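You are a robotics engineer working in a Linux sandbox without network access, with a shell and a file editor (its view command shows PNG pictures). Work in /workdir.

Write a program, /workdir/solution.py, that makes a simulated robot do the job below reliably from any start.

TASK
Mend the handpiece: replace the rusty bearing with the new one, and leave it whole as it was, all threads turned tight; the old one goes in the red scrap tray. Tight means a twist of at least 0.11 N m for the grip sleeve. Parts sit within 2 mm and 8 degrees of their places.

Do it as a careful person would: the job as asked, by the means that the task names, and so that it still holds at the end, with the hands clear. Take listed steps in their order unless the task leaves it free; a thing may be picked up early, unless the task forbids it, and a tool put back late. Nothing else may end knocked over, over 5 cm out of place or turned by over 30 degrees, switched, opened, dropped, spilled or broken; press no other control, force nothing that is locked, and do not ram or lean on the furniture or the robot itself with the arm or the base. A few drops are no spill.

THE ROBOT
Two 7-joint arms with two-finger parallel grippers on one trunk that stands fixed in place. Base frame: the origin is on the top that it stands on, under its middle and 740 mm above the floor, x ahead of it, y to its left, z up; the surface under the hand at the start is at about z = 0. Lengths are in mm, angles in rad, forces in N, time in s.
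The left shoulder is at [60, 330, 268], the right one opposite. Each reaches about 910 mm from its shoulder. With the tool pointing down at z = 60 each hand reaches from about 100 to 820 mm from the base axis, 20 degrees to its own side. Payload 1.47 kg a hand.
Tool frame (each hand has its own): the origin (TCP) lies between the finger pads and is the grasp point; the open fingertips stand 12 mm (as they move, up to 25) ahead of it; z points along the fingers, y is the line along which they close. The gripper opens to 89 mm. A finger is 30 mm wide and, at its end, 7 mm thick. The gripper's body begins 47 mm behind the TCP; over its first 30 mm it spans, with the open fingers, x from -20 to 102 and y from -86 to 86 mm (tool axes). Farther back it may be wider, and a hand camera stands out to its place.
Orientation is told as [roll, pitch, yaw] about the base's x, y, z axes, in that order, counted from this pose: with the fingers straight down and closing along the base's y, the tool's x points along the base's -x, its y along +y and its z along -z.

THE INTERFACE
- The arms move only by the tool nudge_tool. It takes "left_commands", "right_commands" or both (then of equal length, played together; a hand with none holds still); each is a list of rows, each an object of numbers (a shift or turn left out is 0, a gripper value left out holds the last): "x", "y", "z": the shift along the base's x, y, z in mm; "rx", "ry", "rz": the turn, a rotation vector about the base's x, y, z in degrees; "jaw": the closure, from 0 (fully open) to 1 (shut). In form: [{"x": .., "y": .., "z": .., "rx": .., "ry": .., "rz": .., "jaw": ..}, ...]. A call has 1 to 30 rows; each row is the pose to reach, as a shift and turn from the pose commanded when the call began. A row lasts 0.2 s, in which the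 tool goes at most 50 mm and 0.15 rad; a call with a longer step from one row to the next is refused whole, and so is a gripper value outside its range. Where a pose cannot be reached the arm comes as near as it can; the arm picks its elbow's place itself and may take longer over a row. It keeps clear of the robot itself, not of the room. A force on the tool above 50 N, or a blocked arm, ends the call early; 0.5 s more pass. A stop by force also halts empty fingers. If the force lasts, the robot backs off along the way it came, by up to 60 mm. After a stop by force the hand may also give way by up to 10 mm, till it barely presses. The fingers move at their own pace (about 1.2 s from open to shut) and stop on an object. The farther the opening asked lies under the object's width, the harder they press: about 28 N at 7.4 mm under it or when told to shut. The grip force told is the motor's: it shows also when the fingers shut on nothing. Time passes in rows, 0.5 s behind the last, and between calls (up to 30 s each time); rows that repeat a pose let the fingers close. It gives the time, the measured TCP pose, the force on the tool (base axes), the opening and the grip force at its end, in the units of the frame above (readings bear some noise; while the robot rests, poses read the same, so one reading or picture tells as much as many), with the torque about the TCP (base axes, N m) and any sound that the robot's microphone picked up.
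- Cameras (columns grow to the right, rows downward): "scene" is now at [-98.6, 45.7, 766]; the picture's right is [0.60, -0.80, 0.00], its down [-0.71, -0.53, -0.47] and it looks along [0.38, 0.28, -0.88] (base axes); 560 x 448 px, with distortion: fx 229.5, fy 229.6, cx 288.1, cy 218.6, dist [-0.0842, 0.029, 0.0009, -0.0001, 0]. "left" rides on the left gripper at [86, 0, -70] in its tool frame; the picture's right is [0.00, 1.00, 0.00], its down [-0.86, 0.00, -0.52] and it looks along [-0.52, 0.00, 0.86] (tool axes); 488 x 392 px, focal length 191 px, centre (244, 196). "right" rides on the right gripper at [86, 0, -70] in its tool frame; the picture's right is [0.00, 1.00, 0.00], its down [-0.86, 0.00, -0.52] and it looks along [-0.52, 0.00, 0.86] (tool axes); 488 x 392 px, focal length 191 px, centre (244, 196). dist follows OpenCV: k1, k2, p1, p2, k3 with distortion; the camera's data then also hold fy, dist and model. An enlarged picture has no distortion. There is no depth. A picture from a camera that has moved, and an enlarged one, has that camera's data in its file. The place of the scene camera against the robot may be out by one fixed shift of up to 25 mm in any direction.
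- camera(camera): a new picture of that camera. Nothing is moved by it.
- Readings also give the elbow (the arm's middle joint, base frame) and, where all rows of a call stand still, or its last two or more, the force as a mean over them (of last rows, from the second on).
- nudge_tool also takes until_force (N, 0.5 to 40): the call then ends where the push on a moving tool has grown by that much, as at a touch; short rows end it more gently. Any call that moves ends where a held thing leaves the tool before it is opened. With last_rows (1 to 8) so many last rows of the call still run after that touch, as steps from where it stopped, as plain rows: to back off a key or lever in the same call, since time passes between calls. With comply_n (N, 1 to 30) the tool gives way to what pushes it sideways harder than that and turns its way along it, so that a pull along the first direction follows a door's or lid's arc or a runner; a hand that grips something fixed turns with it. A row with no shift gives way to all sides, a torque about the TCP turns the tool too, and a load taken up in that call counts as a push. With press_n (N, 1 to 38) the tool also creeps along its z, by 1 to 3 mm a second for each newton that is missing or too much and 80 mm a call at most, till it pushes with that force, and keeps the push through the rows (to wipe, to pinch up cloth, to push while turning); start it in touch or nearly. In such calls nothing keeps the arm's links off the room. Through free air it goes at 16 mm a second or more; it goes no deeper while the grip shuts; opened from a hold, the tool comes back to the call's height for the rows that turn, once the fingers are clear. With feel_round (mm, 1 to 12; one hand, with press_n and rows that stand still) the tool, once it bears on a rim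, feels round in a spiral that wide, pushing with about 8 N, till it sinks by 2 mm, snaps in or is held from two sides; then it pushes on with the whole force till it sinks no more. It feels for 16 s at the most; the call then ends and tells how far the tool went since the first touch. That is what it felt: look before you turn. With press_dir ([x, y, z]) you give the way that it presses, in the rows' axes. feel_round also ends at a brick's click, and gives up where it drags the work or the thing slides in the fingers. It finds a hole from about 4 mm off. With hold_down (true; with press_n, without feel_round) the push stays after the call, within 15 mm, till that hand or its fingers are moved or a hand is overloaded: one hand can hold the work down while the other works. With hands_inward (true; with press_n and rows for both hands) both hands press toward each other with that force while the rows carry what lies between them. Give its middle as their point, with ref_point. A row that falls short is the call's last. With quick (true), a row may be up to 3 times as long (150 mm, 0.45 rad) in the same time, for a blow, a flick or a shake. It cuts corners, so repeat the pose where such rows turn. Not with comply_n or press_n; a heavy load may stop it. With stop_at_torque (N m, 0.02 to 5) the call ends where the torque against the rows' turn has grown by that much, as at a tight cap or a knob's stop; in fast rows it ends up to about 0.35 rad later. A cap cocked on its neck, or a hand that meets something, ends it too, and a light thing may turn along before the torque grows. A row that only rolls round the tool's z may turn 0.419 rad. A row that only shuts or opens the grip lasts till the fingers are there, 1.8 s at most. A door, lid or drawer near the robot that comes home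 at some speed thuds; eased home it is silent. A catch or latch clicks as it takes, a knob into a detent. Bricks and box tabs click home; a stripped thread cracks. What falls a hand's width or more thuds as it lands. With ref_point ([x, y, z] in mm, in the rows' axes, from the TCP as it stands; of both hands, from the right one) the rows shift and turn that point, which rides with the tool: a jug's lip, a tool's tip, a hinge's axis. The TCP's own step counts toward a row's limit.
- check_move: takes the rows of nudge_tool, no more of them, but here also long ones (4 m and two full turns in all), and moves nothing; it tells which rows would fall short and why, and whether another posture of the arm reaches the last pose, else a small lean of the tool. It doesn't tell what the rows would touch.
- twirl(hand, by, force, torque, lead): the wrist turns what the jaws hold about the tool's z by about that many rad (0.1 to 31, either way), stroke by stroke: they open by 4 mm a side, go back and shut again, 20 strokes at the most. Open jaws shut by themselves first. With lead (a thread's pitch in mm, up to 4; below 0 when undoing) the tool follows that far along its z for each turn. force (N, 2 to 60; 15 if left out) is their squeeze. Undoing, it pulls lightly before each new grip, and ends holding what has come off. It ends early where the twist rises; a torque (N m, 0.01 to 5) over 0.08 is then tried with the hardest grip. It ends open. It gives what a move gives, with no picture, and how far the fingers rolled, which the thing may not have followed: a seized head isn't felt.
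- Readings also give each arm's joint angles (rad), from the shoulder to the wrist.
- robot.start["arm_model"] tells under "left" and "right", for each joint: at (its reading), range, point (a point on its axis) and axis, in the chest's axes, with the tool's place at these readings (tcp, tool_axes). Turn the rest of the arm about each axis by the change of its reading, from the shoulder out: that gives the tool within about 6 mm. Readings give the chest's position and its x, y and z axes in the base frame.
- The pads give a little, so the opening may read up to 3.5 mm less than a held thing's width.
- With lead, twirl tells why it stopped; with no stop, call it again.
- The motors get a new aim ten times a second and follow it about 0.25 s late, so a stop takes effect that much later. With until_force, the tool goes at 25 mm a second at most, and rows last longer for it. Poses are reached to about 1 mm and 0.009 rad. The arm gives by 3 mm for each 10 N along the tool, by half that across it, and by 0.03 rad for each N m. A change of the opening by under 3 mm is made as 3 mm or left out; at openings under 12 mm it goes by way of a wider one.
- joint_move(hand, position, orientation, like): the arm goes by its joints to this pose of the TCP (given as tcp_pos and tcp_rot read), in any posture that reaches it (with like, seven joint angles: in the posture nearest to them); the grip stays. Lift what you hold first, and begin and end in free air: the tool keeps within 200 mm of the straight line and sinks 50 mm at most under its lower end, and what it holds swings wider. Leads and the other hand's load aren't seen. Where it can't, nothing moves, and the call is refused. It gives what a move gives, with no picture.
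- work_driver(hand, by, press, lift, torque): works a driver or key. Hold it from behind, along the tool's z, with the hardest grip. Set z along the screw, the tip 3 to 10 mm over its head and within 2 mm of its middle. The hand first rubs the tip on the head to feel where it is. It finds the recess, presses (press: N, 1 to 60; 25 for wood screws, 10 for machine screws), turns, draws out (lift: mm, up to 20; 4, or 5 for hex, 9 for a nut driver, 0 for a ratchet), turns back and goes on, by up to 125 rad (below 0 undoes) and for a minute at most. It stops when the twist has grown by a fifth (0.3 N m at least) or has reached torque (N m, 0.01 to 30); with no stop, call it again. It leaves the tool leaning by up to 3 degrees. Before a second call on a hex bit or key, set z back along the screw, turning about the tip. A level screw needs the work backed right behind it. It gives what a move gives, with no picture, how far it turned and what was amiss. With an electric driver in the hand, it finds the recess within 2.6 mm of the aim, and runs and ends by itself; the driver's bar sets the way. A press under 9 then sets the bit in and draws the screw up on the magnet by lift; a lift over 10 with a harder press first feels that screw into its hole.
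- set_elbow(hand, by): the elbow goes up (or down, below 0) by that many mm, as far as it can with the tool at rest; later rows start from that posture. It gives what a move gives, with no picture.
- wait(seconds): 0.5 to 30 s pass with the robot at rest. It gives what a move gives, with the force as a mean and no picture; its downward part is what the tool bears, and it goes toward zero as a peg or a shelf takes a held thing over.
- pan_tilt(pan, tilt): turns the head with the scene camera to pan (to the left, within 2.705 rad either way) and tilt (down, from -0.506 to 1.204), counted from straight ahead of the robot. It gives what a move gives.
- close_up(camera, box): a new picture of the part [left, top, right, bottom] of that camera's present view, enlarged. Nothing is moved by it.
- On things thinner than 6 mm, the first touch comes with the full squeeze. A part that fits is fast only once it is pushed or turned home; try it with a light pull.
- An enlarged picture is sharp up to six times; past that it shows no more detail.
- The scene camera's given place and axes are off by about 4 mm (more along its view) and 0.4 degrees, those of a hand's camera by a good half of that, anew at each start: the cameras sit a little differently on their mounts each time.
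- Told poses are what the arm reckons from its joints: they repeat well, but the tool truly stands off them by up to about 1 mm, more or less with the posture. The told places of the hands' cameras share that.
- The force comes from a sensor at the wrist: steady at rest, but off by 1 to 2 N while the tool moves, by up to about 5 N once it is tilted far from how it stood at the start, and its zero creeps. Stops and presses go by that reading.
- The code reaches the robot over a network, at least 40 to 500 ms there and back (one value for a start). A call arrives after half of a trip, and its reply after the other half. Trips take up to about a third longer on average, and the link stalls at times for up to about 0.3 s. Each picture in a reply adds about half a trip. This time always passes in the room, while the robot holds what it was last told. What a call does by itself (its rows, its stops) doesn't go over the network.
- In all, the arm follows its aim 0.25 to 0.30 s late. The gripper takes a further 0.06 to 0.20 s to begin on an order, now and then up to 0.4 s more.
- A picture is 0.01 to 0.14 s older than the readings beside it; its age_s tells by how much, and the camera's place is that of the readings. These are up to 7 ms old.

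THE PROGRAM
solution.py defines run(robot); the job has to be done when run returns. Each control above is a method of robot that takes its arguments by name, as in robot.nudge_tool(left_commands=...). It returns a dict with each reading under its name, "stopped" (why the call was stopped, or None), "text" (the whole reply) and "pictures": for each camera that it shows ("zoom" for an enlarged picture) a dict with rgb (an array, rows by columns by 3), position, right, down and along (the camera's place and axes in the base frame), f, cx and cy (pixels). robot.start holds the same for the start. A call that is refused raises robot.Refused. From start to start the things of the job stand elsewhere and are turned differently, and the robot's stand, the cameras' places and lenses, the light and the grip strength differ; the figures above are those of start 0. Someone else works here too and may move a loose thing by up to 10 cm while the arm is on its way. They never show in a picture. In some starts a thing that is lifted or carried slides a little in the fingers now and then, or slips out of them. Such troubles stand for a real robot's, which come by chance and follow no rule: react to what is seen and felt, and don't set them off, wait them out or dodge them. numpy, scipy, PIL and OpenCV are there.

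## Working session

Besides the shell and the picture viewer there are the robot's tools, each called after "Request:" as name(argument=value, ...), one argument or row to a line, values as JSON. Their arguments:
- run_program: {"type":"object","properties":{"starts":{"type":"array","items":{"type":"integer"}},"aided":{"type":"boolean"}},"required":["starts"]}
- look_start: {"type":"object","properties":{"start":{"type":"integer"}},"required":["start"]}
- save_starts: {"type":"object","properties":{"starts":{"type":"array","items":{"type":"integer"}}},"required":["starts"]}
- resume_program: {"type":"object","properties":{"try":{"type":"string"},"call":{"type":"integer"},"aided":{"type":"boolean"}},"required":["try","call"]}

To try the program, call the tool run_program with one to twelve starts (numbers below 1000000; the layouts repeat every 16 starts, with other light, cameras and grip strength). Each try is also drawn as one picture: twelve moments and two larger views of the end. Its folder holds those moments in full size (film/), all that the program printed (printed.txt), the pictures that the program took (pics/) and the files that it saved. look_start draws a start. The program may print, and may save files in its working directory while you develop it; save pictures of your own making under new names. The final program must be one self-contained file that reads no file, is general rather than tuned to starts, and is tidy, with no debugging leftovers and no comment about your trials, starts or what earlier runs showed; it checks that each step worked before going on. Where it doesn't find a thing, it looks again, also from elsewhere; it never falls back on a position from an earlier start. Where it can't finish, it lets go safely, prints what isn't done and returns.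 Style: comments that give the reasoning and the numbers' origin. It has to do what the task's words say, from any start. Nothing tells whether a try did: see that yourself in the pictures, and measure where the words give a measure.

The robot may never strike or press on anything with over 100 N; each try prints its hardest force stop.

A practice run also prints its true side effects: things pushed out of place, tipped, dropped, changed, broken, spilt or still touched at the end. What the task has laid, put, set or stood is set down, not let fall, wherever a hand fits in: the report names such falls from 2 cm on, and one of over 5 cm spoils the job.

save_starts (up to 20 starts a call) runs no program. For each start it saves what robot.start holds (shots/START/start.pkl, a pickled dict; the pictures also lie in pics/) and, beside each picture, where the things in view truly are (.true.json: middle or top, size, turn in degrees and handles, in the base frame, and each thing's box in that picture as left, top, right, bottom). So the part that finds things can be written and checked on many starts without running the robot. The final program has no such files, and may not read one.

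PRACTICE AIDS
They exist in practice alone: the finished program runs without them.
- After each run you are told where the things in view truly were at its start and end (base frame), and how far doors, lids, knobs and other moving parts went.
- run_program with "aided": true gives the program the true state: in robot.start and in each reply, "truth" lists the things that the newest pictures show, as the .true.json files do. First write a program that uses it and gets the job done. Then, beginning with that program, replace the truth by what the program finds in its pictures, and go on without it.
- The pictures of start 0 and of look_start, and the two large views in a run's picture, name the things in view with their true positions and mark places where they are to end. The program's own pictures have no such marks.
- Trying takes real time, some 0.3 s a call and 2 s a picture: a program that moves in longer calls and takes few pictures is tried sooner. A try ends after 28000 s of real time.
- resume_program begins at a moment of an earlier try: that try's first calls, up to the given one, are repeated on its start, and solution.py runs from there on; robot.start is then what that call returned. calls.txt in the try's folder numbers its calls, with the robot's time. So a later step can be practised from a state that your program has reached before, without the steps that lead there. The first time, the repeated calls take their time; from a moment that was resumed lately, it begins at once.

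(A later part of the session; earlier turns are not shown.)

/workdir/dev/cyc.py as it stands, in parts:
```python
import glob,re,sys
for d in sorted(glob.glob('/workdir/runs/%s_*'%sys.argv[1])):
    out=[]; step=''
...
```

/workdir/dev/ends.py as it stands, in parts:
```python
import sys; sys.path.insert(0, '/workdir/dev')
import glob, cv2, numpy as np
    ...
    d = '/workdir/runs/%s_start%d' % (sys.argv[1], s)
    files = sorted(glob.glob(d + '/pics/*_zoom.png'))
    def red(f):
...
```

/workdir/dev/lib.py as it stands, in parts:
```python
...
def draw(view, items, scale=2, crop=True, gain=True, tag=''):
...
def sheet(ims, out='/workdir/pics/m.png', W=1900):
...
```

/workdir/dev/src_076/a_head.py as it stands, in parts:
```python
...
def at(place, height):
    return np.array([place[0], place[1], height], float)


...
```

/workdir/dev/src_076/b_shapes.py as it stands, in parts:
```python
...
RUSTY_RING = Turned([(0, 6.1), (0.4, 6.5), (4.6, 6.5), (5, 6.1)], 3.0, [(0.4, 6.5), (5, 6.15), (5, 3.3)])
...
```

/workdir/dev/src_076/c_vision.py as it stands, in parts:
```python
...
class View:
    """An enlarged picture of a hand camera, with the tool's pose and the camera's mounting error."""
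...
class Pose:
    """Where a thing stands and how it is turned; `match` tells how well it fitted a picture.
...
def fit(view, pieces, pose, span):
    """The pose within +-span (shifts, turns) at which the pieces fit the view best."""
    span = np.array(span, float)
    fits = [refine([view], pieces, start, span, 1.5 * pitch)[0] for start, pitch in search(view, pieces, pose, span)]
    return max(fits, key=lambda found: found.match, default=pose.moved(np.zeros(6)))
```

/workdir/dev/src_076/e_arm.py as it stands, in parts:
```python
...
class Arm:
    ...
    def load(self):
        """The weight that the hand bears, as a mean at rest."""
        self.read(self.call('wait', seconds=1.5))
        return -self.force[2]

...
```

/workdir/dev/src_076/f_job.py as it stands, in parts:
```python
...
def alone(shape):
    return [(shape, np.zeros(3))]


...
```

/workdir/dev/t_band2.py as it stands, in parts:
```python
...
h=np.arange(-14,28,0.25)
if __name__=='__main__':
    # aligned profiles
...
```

View /workdir/pics/m140.png

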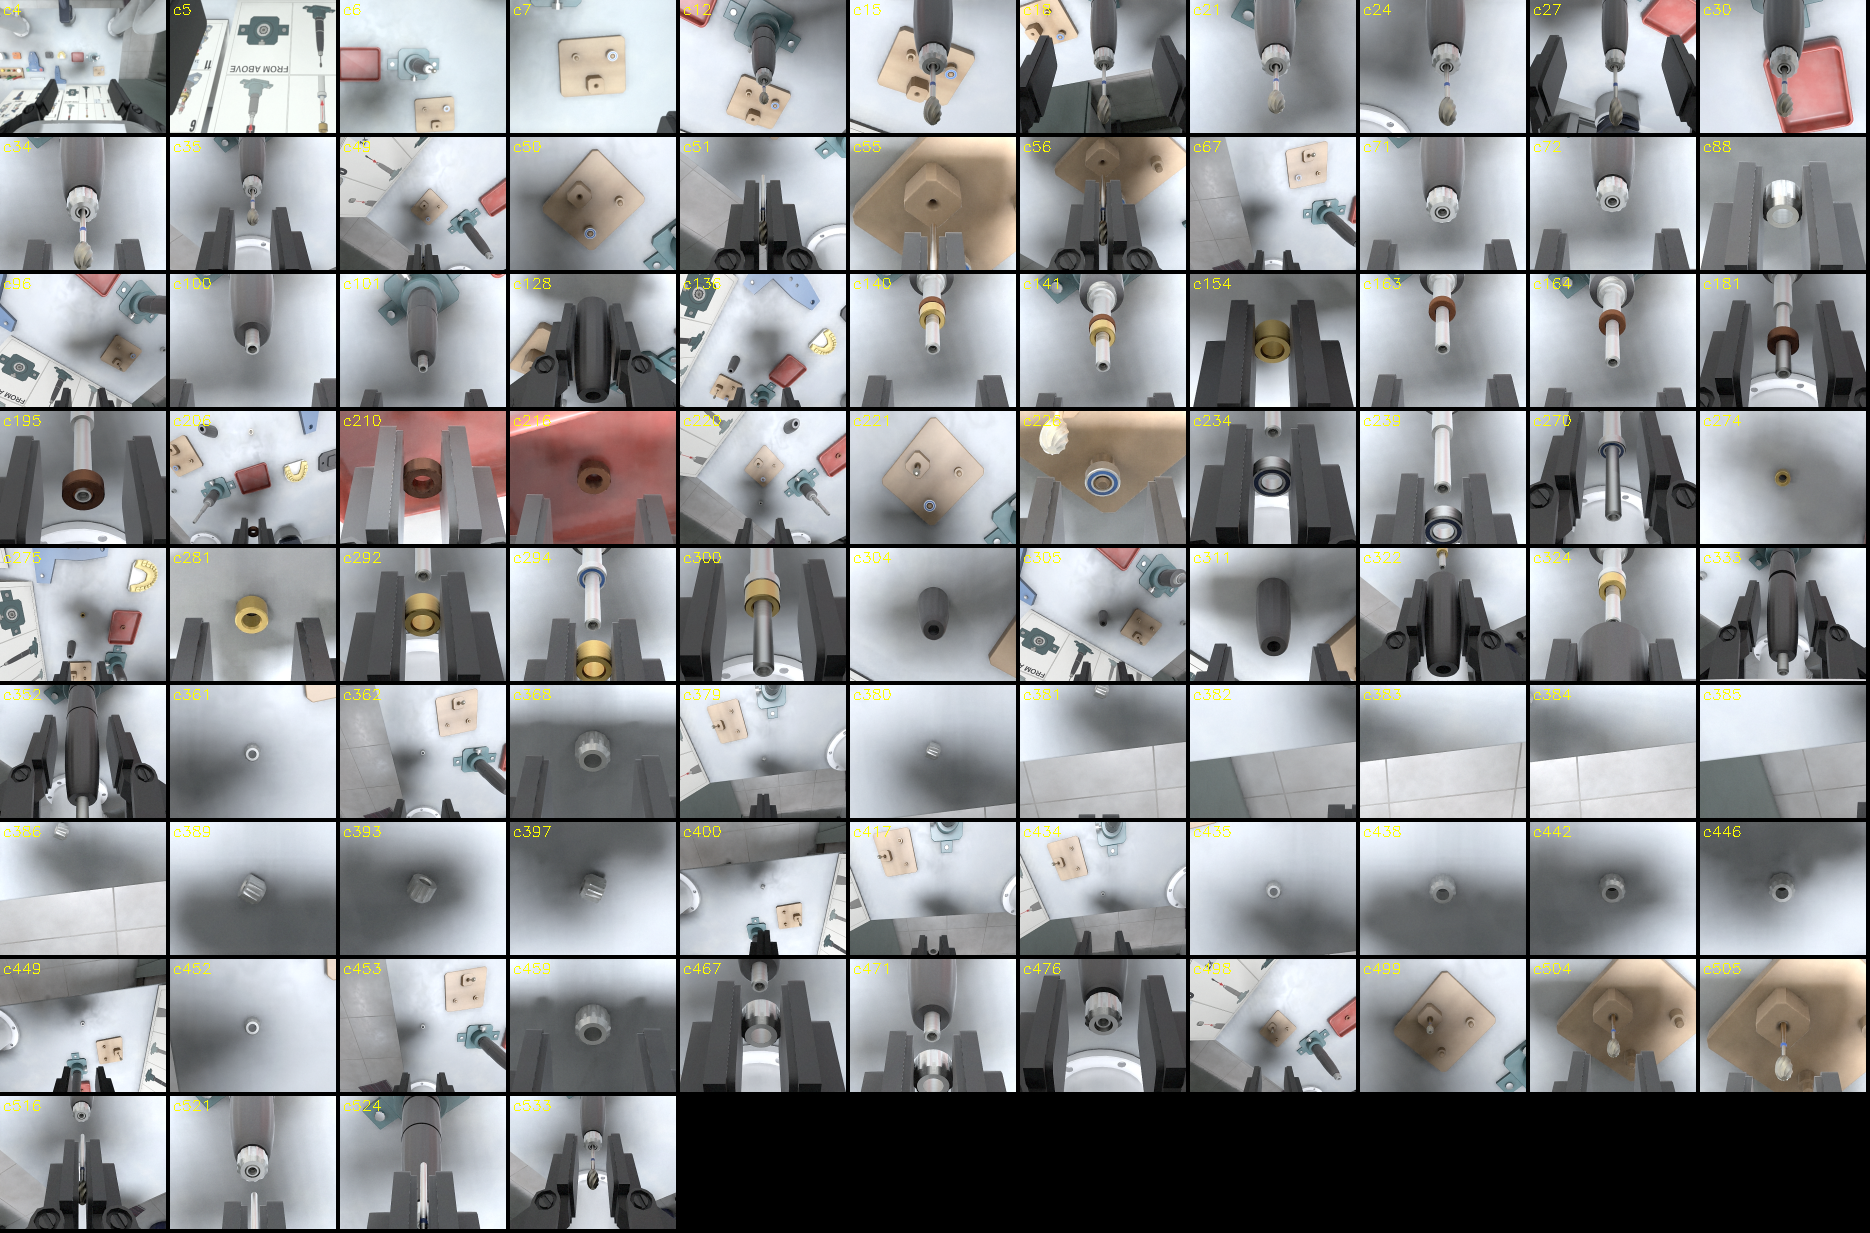

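View /workdir/pics/m141.png

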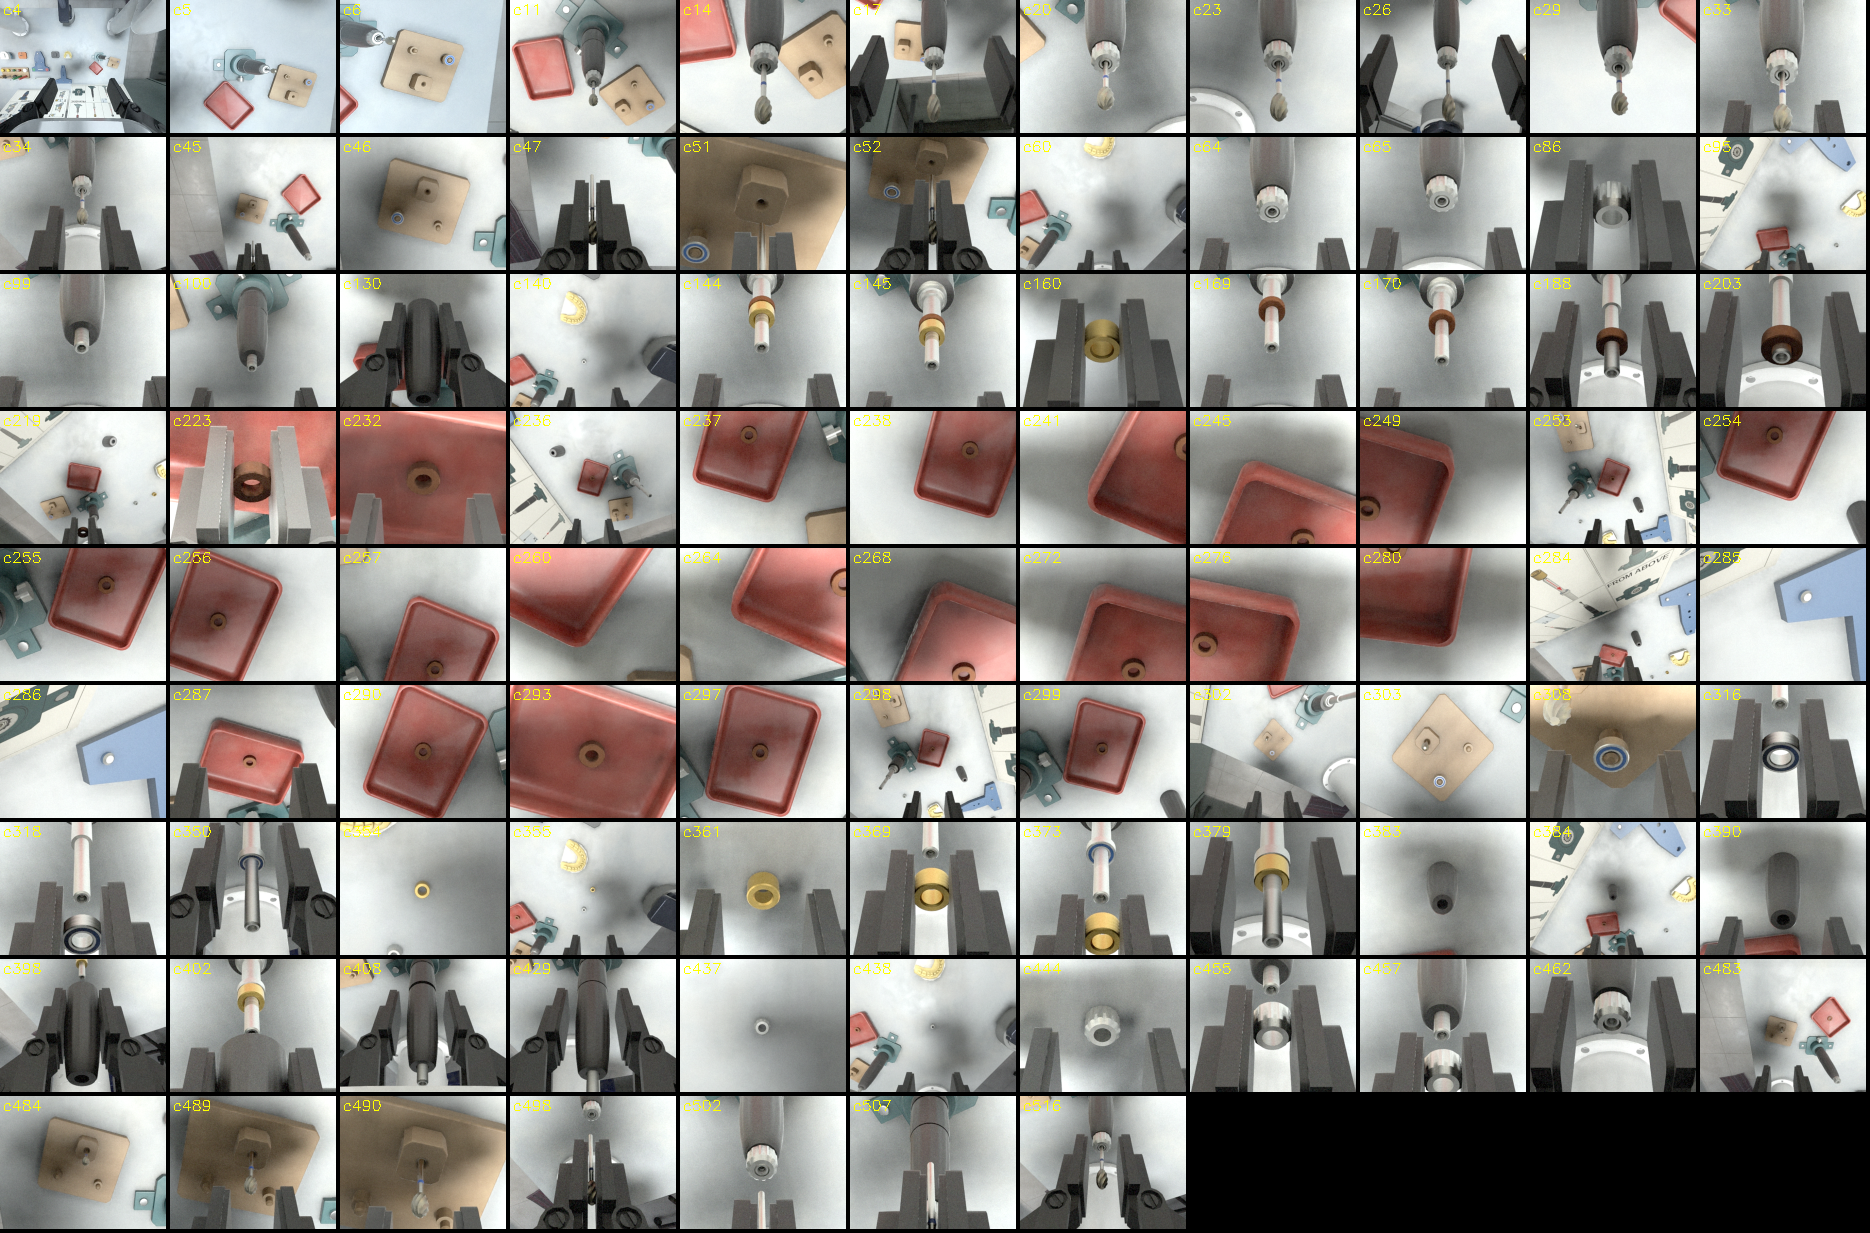

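View /workdir/pics/m149.png

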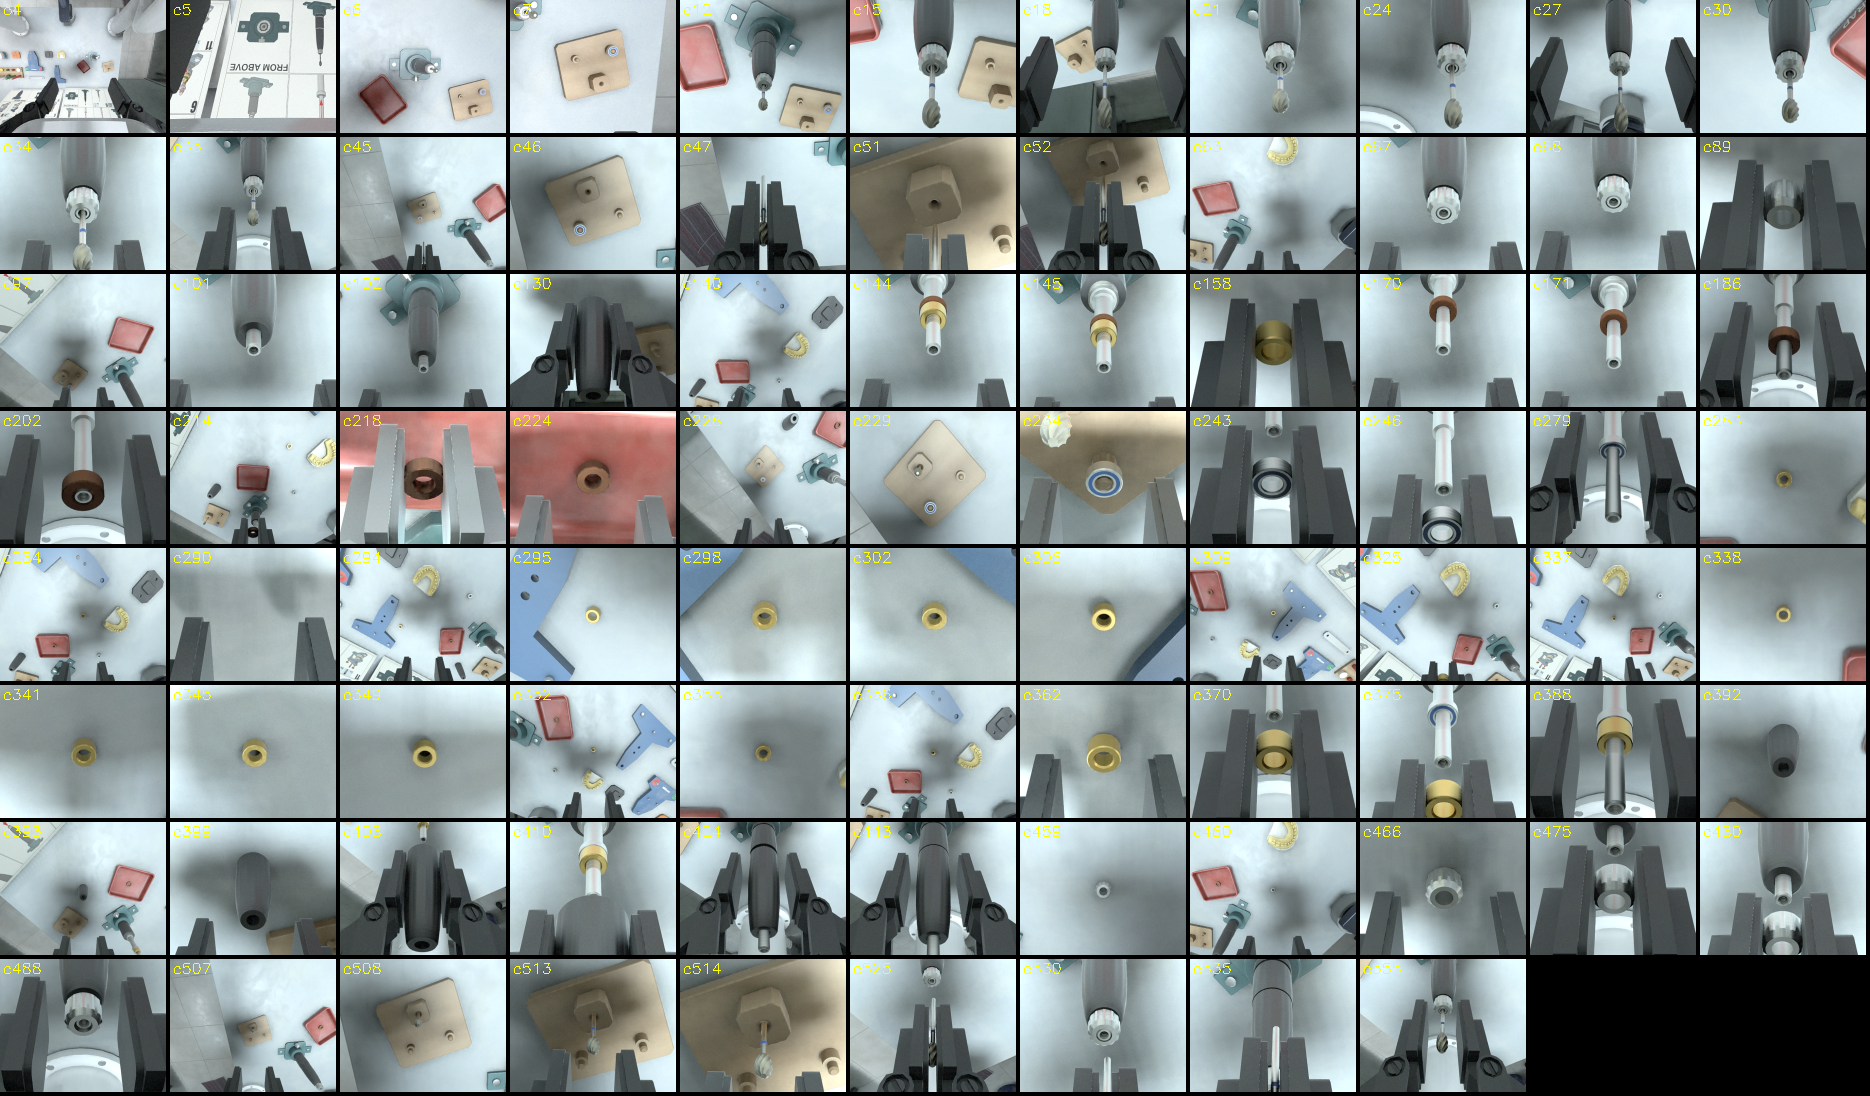

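```bash
cd /workdir && cat src/c_vision.py; sed -n 60,200p src/e_arm.py; cat dev/lib.py; ls runs/077_start141/pics | head -5; cat $(ls runs/077_start141/pics/*zoom.json | head -1)
```

```text
# ------------------------------------------------------------------------------------------------
# Seeing: pictures, and shapes fitted to their edges.
# ------------------------------------------------------------------------------------------------

MOUNT_DOUBT = np.array([2.0] * 3 + [0.003] * 3)    # a hand camera sits about 2 mm and 0.25 degrees off


class View:
    """An enlarged picture of a hand camera, with the tool's pose and the camera's mounting error."""

    def __init__(self, picture, arm):
        self.rgb = np.asarray(picture['rgb'], np.float32)
        self.focal, self.centre = picture['f'], np.array([picture['cx'], picture['cy']]) - 0.5
        # The camera's pose is reckoned from the tool's, as it is the tool that must meet what is seen.
        self.tcp, self.tool, self.opening = arm.tcp, arm.tool, arm.opening
        self.lens, self.lens_axes = arm.lens, arm.lens_axes
        self.remount(arm.mount)
        # The square root evens out the grain between dark and bright places.
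        self.tone = cv2.GaussianBlur(np.sqrt(self.rgb + 4), (0, 0), 1.0)
        gx, gy = (cv2.Sobel(self.tone, cv2.CV_32F, *order) / 8 for order in ((1, 0), (0, 1)))
        power = (gx * gx + gy * gy).sum(-1)
        self.grain = math.sqrt(max(np.median(power), 1e-4))
        # Edge directions as doubled angles, so that dark-to-light and light-to-dark count alike,
        # and scaled by the contrast around, so that faint edges count nearly as much as bold ones.
        self.grainlines = (np.dstack([(gx * gx - gy * gy).sum(-1), 2 * (gx * gy).sum(-1)])
                           / (cv2.GaussianBlur(power, (0, 0), 2.5) + (2.5 * self.grain) ** 2)[..., None])

    def remount(self, mount):
        """Correct the told camera pose by a shift and a turn in the tool's axes."""
        self.eye = self.tcp + self.tool @ (self.lens + mount[:3])
        self.axes = self.tool @ turn(mount[3:]) @ self.lens_axes

    def project(self, points):
        local = (points - self.eye) @ self.axes
        return self.centre + self.focal * local[..., :2] / np.maximum(local[..., 2:], 1)

    def inside(self, pixels, margin=0):
        size = np.array(self.rgb.shape[1::-1])
        return ((pixels >= margin) & (pixels <= size - 1 - margin)).all(-1)

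    def blueness(self, points):
        """Log B/R of the colours at points."""
        colours = np.log(sample(self.tone, self.project(points)[None])[0])
        return 2 * (colours[:, 2] - colours[:, 0])    # twice, as the tone is a square root

    def in_fingers(self, points):
        """Whether points lie in the fingers (30 wide, 9 thick at the tip, thicker behind) or their pads."""
        x, y, z = np.moveaxis((points - self.tcp) @ self.tool, -1, 0)
        side = np.abs(y) - self.opening / 2
        return (np.abs(x) < 15) & (z < FINGERTIP) & (side > -0.4) & (side < 9 + 0.5 * (FINGERTIP - z))

    def behind_fingers(self, points):
        """Whether far points lie in the part of the picture that the fingers take up."""
        x, y, z = np.moveaxis((points - self.eye) @ self.tool, -1, 0)
        scale = (FINGERTIP - self.lens[2]) / np.maximum(z, 1)    # to where the rays pass the fingertips
        ahead = self.lens[0] + scale * x - 18
        return (ahead < 0) & (np.abs(scale * y) < self.opening / 2 + 16 - ahead)

    def outline(self, points, tangents):
        """The pixels of edge points and the normals of the edges there."""
        pixels = self.project(points)
        along = unit(self.project(points + 0.05 * tangents) - pixels + 1e-9)
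        return pixels, np.c_[-along[:, 1], along[:, 0]]

    def snap(self, pixels, normals, reach):
        """How far along its normal the nearest clear edge lies from each pixel, and how clear it is."""
        steps = np.arange(-reach - 1.5, reach + 1.6, 0.5)
        along = np.c_[normals[:, 1], -normals[:, 0]]
        line = pixels[:, None] + steps[:, None] * normals[:, None]
        tone = sum(sample(self.tone, line + k * along[:, None]) for k in (-2, 0, 2)) / 3
        slope = np.linalg.norm(tone[:, 2:] - tone[:, :-2], axis=-1)
        middle = slope[:, 1:-1]
        peaks = middle * ((middle >= slope[:, :-2]) & (middle > slope[:, 2:]))
        best = np.argmax(peaks * np.exp(-(steps[2:-2] / reach) ** 2), axis=1)
        rows = np.arange(len(pixels))
        before, top, after = (slope[rows, best + k] for k in (0, 1, 2))
        fine = np.clip((after - before) / np.maximum(2 * (2 * top - before - after), 1e-6), -0.5, 0.5)
        peak = peaks[rows, best]
        return steps[best + 2] + 0.5 * fine, peak ** 2 / (peak ** 2 + (2 * self.grain) ** 2)


def sample(image, pixels):
    pixels = pixels.astype(np.float32)
    return cv2.remap(image, pixels[..., 0], pixels[..., 1], cv2.INTER_LINEAR, borderMode=cv2.BORDER_REPLICATE)


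def doubled(normals):
    return np.c_[normals[:, 0] ** 2 - normals[:, 1] ** 2, 2 * normals[:, 0] * normals[:, 1]]


class Pose:
    """Where a thing stands and how it is turned; `match` tells how well it fitted a picture.

    A fallen thing is tilted about the y of its frame, so that the frame can stay level.
    """

    def __init__(self, origin, frame=None, match=0.0, tilt=0.0):
        self.origin = np.array(origin, float)
        self.frame = np.eye(3) if frame is None else frame
        self.axes = self.frame @ turn([0, tilt, 0]) if tilt else self.frame
        self.match, self.tilt = match, tilt

    def __call__(self, points):
        return self.origin + np.asarray(points, float) @ self.axes.T

    def moved(self, step):
        """Shifted along and turned about the axes of its frame."""
        return Pose(self.origin + self.frame @ step[:3], self.frame @ turn(step[3:]), tilt=self.tilt)

    def edges(self, pieces, view):
        """The edges of the pieces that show in the view, in the pieces' own frame."""
        eye = (view.eye - self.origin) @ self.axes
        found = [(shape.edges(eye - offset), offset) for shape, offset in pieces]
        points = np.vstack([p + offset for (p, _), offset in found])
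        tangents = np.vstack([t for (_, t), _ in found])
        rays = points + np.geomspace(0.3, 300, 110)[:, None, None] * unit(eye - points)
        hidden = [shape.contains(rays - offset) for shape, offset in pieces] + [view.in_fingers(self(rays))]
        shown = ~np.any(hidden, axis=(0, 1)) & view.inside(view.project(self(points)), 4)
        return points[shown], tangents[shown]

    def outline(self, edges, view):
        return view.outline(self(edges[0]), edges[1] @ self.axes.T)


def agreement(view, pieces, pose):
    """The share of the pieces' outline that runs along edges of the picture: 0 by chance, 1 at best."""
    pixels, normals = pose.outline(pose.edges(pieces, view), view)
    if len(pixels) < 20:
        return 0.0
    lines = sample(view.grainlines, pixels[None])[0]
    return float(np.clip((lines * doubled(normals)).sum(-1), -1, 1).mean())


def search(view, pieces, pose, span, keep=4):
    """The likeliest poses within +-span (shifts, turns) of a pose, by trying a lattice of them."""
    edges = pose.edges(pieces, view)
    if len(edges[0]) < 20:
        return []
    edges = tuple(e[::1 + len(e) // 250] for e in edges)
    pixels = view.project(pose(edges[0]))
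    # The lattice is as fine in pixels along each free direction, with about 8000 points at most.
    travel = np.array([np.linalg.norm(view.project(pose.moved(step)(edges[0])) - pixels, axis=1).mean()
                       for step in np.diag(span)])
    pitch = 2.0
    while np.prod(2 * np.ceil(travel / pitch - 1e-6) + 1) > 8000:
        pitch *= 1.15
    ticks = [np.linspace(-s, s, 2 * int(np.ceil(t / pitch - 1e-6)) + 1) for s, t in zip(span, travel)]
    shifts = np.array(list(itertools.product(*ticks[:3])))
    lines = cv2.GaussianBlur(view.grainlines, (0, 0), 0.5 * pitch)
    steps, scores = [], []
    for rotation in itertools.product(*ticks[3:]):
        turned = pose.moved(np.r_[0, 0, 0, rotation])
        normals = turned.outline(edges, view)[1]
        tried = view.project(turned(edges[0]) + (shifts @ pose.frame.T)[:, None])
        scores.append((sample(lines, tried) * doubled(normals)).sum((1, 2)))
        steps.append(np.c_[shifts, np.tile(rotation, (len(shifts), 1))])
    steps, scores = np.vstack(steps), np.concatenate(scores)
    cells = steps * travel / np.maximum(span, 1e-9) / pitch
    found = []
    while len(found) < keep and np.isfinite(scores).any():
        best = np.argmax(scores)
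        found.append((pose.moved(steps[best]), pitch))
        scores[np.abs(cells - cells[best]).max(1) < 2.5] = -np.inf
    return found


def refine(views, pieces, pose, sigma, reach, mount=None):
    """Draw a pose onto the edges near its outline; sigma is its doubt (0 holds a direction fixed).

    Given a guess at the camera's mounting error, that is solved for too and returned with the pose.
    """
    sigma = np.r_[sigma, MOUNT_DOUBT * (mount is not None)]
    free = sigma > 0
    state = np.zeros(12)

    def apply(values):
        state[free] = values * sigma[free]
        if mount is not None:
            for view in views:
                view.remount(state[6:])
        return pose.moved(state[:6])

    def misfit(values):
        now = apply(values)
        gaps = [((view.project(now(points)) - goals) * normals).sum(1) * weights
                for view, points, goals, normals, weights in pairs]
        return np.r_[np.concatenate(gaps), values]

    values = np.r_[np.zeros(6), np.zeros(6) if mount is None else mount / MOUNT_DOUBT][free]
    for window in (reach, max(reach / 2, 2.5), 2.5, 2.0, 2.0):
        now, pairs = apply(values), []
        for view in views:
            edges = now.edges(pieces, view)
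            if len(edges[0]) >= 20:
                pixels, normals = now.outline(edges, view)
                gap, clear = view.snap(pixels, normals, window)
                # Far edges are likely other things' edges. Neighbouring points err alike, so each
                # counts as good to only about 3 px.
                weights = clear / np.hypot(1, 2 * gap / window) / 3
                pairs.append((view, edges[0], pixels + gap[:, None] * normals, normals, weights))
        if pairs:
            values = least_squares(misfit, values, method='lm', max_nfev=40).x
    result = apply(values)
    result.match = float(np.mean([agreement(view, pieces, result) for view in views]))
    return result, state[6:]


def fit(view, pieces, pose, span):
    """The pose within +-span (shifts, turns) at which the pieces fit the view best."""
    span = np.array(span, float)
    fits = [refine([view], pieces, start, span, 1.5 * pitch)[0] for start, pitch in search(view, pieces, pose, span)]
    return max(fits, key=lambda found: found.match, default=pose.moved(np.zeros(6)))



    def fell_short(self):
        return 'out of reach' in self.reply['text']

    def emptied(self):
        return self.opening < self.holding - 2.5

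    def forget_aim(self):
        """Rows count from the commanded pose, which is not told; start again from the reading."""
        self.aim, self.aim_tool, self.trust = self.tcp.copy(), self.tool.copy(), 1

    def do(self, control, **arguments):
        """Call one of the robot's own routines for this hand."""
        reply = self.read(self.call(control, hand=self.side, **arguments))
        self.forget_aim()
        return reply

    def play(self, poses, opening=None, loaded=False, **options):
        """Go through poses [(place, axes), ...], one a row. Returns whether the last was reached."""
        rows = []
        for place, tool in poses:
            numbers = np.r_[place - self.aim, np.degrees(turn_vector(tool @ self.aim_tool.T))]
            rows.append(dict(zip(('x', 'y', 'z', 'rx', 'ry', 'rz'), numbers.tolist())))
            if opening is not None:
                rows[-1]['jaw'] = min(max(1 - opening / FULL_OPENING, 0.0), 1.0)
        reply = self.read(self.call('nudge_tool', **{self.side + '_commands': rows}, **options))
        if self.emptied():
            self.forget_aim()
            raise Trouble('the part has left the fingers')
        if self.fell_short() or reply['stopped']:
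            self.spare = min(self.spare + 10 * self.fell_short(), 36)
            self.forget_aim()
            return False
        self.aim, self.aim_tool = np.array(poses[-1][0], float), poses[-1][1]
        self.still = len(rows) > 1 and rows[-1] == rows[-2]
        if not loaded:
            # The joints land up to 0.4 mm off their aim, differently each time: average that out.
            # More than that in free air means that the aim was lost track of.
            self.trust = min(self.trust + 1, 5) if np.linalg.norm(self.tcp - self.aim) < 0.9 else 1
            self.aim += (self.tcp - self.aim) / self.trust
            self.aim_tool = turn(turn_vector(self.tool @ self.aim_tool.T) / self.trust) @ self.aim_tool
        return True

    def move(self, place, tool=None, point=TCP, step=30.0, rest=0, **options):
        """Take a point of the tool straight to a place, `step` mm a row, and stay for `rest` rows.

        Returns whether it got there.
        """
        tool = self.aim_tool if tool is None else tool
        while True:
            start = self.aim + self.aim_tool @ point
            shift, twist = place - start, turn_vector(tool @ self.aim_tool.T)
            count = math.ceil(max(np.linalg.norm(shift) / step, np.linalg.norm(twist) / 0.14, 1))
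            shares = np.arange(1, min(count, 30 - rest) + 1) / count
            tools = [turn(share * twist) @ self.aim_tool for share in shares]
            poses = [(start + share * shift - axes @ point, axes) for share, axes in zip(shares, tools)]
            reached = self.play(poses + poses[-1:] * rest, **options)
            if not reached or len(poses) == count:
                return reached

    def settle(self, place, tool=None, point=TCP, **options):
        """Go to a pose in free air, again if need be, till the reading agrees with it."""
        tool = self.aim_tool if tool is None else tool
        for _ in range(4):
            if not self.move(place, tool, point, rest=1, **options):
                raise Trouble('the hand was stopped on its way to %s' % np.round(place))
            if np.linalg.norm(self.tcp + self.tool @ point - place) < 0.45:
                break

    def polar(self, place):
        """The azimuth and the distance of a place from the shoulder."""
        return math.atan2(place[1] - self.shoulder[1], place[0] - self.shoulder[0]), apart(place, self.shoulder)

    def within_reach(self, place):
        """The place nearest to the one given that the upright hand reaches at travelling height."""
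        azimuth, distance = self.polar(place)
        return at(self.shoulder + np.clip(distance, 170, 620) * toward(azimuth), 0)

    def strain(self, place, tool):
        """How far the wrist would stand outside the shell that it reaches, between the folded and the stretched arm.

        By the arm's model the wrist is 247 mm behind the TCP and 76 mm aside, toward the shoulder.
        """
        behind = place - 247 * tool[:, 2] - self.shoulder
        along = behind @ tool[:, 2]
        distance = math.hypot(np.linalg.norm(behind - along * tool[:, 2]) - 76, along)
        return max(max(129 - distance, distance - 648) + self.spare, 0)

    def swing(self, place, tool, **options):
        """Go to a pose on an arc about the shoulder. So the hand never nears the arm's own base,
        and the wrist never rolls through its end stop, where the camera faces the shoulder."""
        def state(point, axes):
            azimuth, distance = self.polar(point)
            return np.array([azimuth, distance, point[2], wrap(bearing_of(axes) - azimuth), lean_of(axes)])

        start, end = state(self.aim, self.aim_tool), state(place, tool)
        start[3] = self.sign * self.joints[6] + wrap(start[3] - self.sign * self.joints[6])
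        change = end - start
        length = np.linalg.norm([change[0] * max(start[1], end[1]), change[1], change[2]])
        count = math.ceil(max(length / 35, math.hypot(change[0] + change[3], change[4]) / 0.125, 1))
        poses = []
        for share in np.arange(1, count + 1) / count:
            azimuth, distance, height, roll, lean = start + share * change
            poses.append((at(self.shoulder + distance * toward(azimuth), height), facing(azimuth + roll, lean)))
        if not all(self.play(poses[k:k + 30], **options) for k in range(0, count, 30)):
            raise Trouble('the hand was stopped on its way to %s' % np.round(place))

    def jump(self, place, bearing, lean=0.0):
        """Go by the joints to a pose high up, into the plain posture with the elbow on top."""
        azimuth = self.polar(place)[0]
        self.do('joint_move', position=[float(v) for v in place],
                orientation=Rotation.from_matrix(facing(bearing, lean) @ TOOL_DOWN).as_euler('xyz').tolist(),
                like=[-self.sign * azimuth, 0, 0, 1.5, 0, 1.6, self.sign * wrap(bearing - azimuth)])

    def load(self):
        """The weight that the hand bears, as a mean at rest."""
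        self.read(self.call('wait', seconds=1.5))
        return -self.force[2]

    def fingers(self, opening):
        self.play([(self.aim, self.aim_tool)], opening, loaded=True)
        self.still = True

    def look(self, point=None, radius=None):
        """A picture of what lies within a radius of a point, or of all that the camera sees."""
        if not self.still:
            self.move(self.aim, rest=1, loaded=True)    # the arm takes a moment to come to rest
        low, high = np.zeros(2), self.frame
        if point is not None:
            x, y, depth = ((point - self.tcp) @ self.tool - self.lens - self.mount[:3]) @ self.lens_axes
            scale = self.focal / max(depth, 20)
            half = self.frame * np.clip(scale * radius / self.frame[1], 1 / 12, 1 / 2)    # sharp up to 6 times
            low = np.clip(self.frame / 2 + scale * np.array([x, y]) - half, 0, self.frame - 2 * half)
            high = np.minimum(low + 2 * half, self.frame)
        return View(self.call('close_up', camera=self.side, box=np.r_[low, high].tolist())['pictures']['zoom'], self)


import glob, pickle, time
exec("".join(open(_f).read() for _f in sorted(glob.glob("/workdir/src/[a-y]_*.py"))))
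def L(f): return pickle.load(open(f,'rb'))
from types import SimpleNamespace as NS
_N=np.array([[0,1,0],[-0.856,0,-0.517],[-0.517,0,0.856]]).T; _u,_,_vt=np.linalg.svd(_N); NOM=(np.array([86,0,-70.]),_u@_vt)
def mkview(p, mount):
    l=p.get('lens',NOM)
    return View(p, NS(tcp=p['pose'][0],tool=p['pose'][1],opening=p['w'],lens=l[0],lens_axes=l[1],mount=mount))
def oldview(f, mount=np.zeros(6)): return mkview(L(f), mount)
def LV(run, n, mount=None):
    run=sorted(glob.glob('/workdir/runs/%s*'%run))[0]
    p=L('%s/v%03d.pkl'%(run,n)); p['rgb']=cv2.imdecode(p['png'],1)
    return mkview(p, p['mount'] if mount is None else mount)
def draw(view, items, scale=2, crop=True, gain=True, tag=''):
    im=np.clip(255*(view.rgb/max(np.percentile(view.rgb,99),1))**0.6,0,255).astype(np.uint8)[...,::-1]
    im=cv2.resize(im,None,fx=scale,fy=scale,interpolation=cv2.INTER_CUBIC); allp=[]
    for pieces,pose in items:
        e=pose.edges(pieces,view)
        if not len(e[0]): continue
        px,n=pose.outline(e,view); allp.append(px)
        for q in px: cv2.circle(im,tuple(((q+0.5)*scale*16-8).astype(int)),14,(0,255,0),-1,cv2.LINE_AA,4)
    if crop and allp:
        a=np.vstack(allp); lo=np.maximum((a.min(0)-15)*scale,0).astype(int); hi=((a.max(0)+15)*scale).astype(int)
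        im=im[lo[1]:hi[1],lo[0]:hi[0]].copy()
    cv2.putText(im,tag,(2,12),0,0.45,(0,255,255))
    return im
def sheet(ims, out='/workdir/pics/m.png', W=1900):
    rows=[[]]
    for i in ims:
        if sum(j.shape[1]+4 for j in rows[-1])+i.shape[1]>W and rows[-1]: rows.append([])
        rows[-1].append(i)
    R=[]
    for r in rows:
        H=max(i.shape[0] for i in r); x=np.hstack([np.pad(i,((0,H-i.shape[0]+4),(0,4),(0,0))) for i in r]); R.append(x)
    W=max(r.shape[1] for r in R)
    cv2.imwrite(out,np.vstack([np.pad(r,((0,0),(0,W-r.shape[1]),(0,0))) for r in R]))
def one(shape,z=0): return [(shape,np.array([0,0,z],float))]
def LOG(*a): pass
000_left.json
000_left.png
000_right.json
000_right.png
000_scene.json
{"position": [243.1, 99.4, 495.0], "right": [-0.0016, 1.0, 0.0035], "down": [0.9815, 0.0009, 0.1913], "along": [0.1913, 0.0037, -0.9815], "f": 191.0, "cx": 244.0, "cy": 196.0, "age_s": 0.05}
```

```bash
cd /workdir && cat > dev/t_tray.py <<'EOF'
import sys; sys.path.insert(0,'/workdir/dev')
from lib import *
import json
def JV(f, w=26.5):
    j=json.load(open(f.replace('.png','.json'))); j['rgb']=cv2.imread(f)[...,::-1]
    ax=np.array([j['right'],j['down'],j['along']]).T; u,_,vt=np.linalg.svd(ax); ax=u@vt
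    tool=ax@NOM[1].T
    return View(j, NS(tcp=np.array(j['position'])-tool@NOM[0],tool=tool,opening=w,lens=NOM[0],lens_axes=NOM[1],mount=np.zeros(6)))
def ground(v,z):
    d=v.axes@np.r_[(np.array(v.rgb.shape[1::-1])/2-v.centre)/v.focal,1]; return v.eye+d*(z-v.eye[2])/d[2]
def red(f):
    im = cv2.resize(cv2.imread(f), (60, 48)).astype(float)
    return np.mean((im[..., 2] > 1.25 * im[..., 1]) & (im[..., 2] > 1.25 * im[..., 0]))
if __name__=='__main__':
    out=[]
    for d in sorted(sum([glob.glob('/workdir/runs/%s_*'%r) for r in ('047','052','058','063','064','076','077')],[])):
        fs=[f for f in sorted(glob.glob(d+'/pics/*_zoom.png'))[25:] if red(f)>0.6]
        for f in fs[:2]:
            v=JV(f)
            if 50<v.tcp[2]<70:
                foot=at(ground(v,6.5),4); p=fit(v,alone(RUSTY_RING),Pose(foot),[14,14,0,0,0,0])
                out.append((p.match,f,p.origin-foot,v.grain)); break
    out.sort(key=lambda o:o[0]); pickle.dump(out,open('/tmp/tray.pkl','wb'))
    for o in out[:14]: print('%.2f'%o[0],o[1][14:],np.round(o[2],1),'%.3f'%o[3])
    print(len(out),np.percentile([o[0] for o in out],[10,25,50,75]))
    ims=[]
    for m,f,s,g in out[:8]:
        v=JV(f); foot=at(ground(v,6.5),4)+s
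        ims+=[draw(v,[],1,False)[110:290,150:340],draw(v,[(alone(RUSTY_RING),Pose(foot))],1,False)[110:290,150:340]]
    sheet([cv2.resize(i,None,fx=2,fy=2) for i in ims],W=1600)
EOF
./py dev/t_tray.py
```

```text
0.20 052_start90/pics/260_zoom.png [-2.3 -0.4  0. ] 0.096
0.44 058_start102/pics/298_zoom.png [-0.5 -1.5  0. ] 0.114
0.50 063_start113/pics/303_zoom.png [ 2.8 -1.2  0. ] 0.086
0.52 077_start141/pics/272_zoom.png [-0.1 -0.2  0. ] 0.094
0.52 064_start121/pics/305_zoom.png [1.9 0.1 0. ] 0.094
0.53 058_start99/pics/249_zoom.png [-0.2 -0.9  0. ] 0.086
0.55 063_start114/pics/507_zoom.png [-1.6  1.9  0. ] 0.062
0.56 064_start118/pics/267_zoom.png [-0.4 -0.3  0. ] 0.074
0.57 077_start145/pics/257_zoom.png [0.6 4.3 0. ] 0.095
0.58 047_start71/pics/261_zoom.png [ 0.5 -0.7  0. ] 0.090
0.58 058_start103/pics/258_zoom.png [-2.3 -1.5  0. ] 0.113
0.59 058_start93/pics/318_zoom.png [1.9 1.1 0. ] 0.062
0.59 063_start111/pics/254_zoom.png [0.6 0.1 0. ] 0.069
0.59 077_start143/pics/260_zoom.png [-0.  -0.1  0. ] 0.070
84 [0.57119629 0.63854827 0.68561738 0.7482245 ]
```

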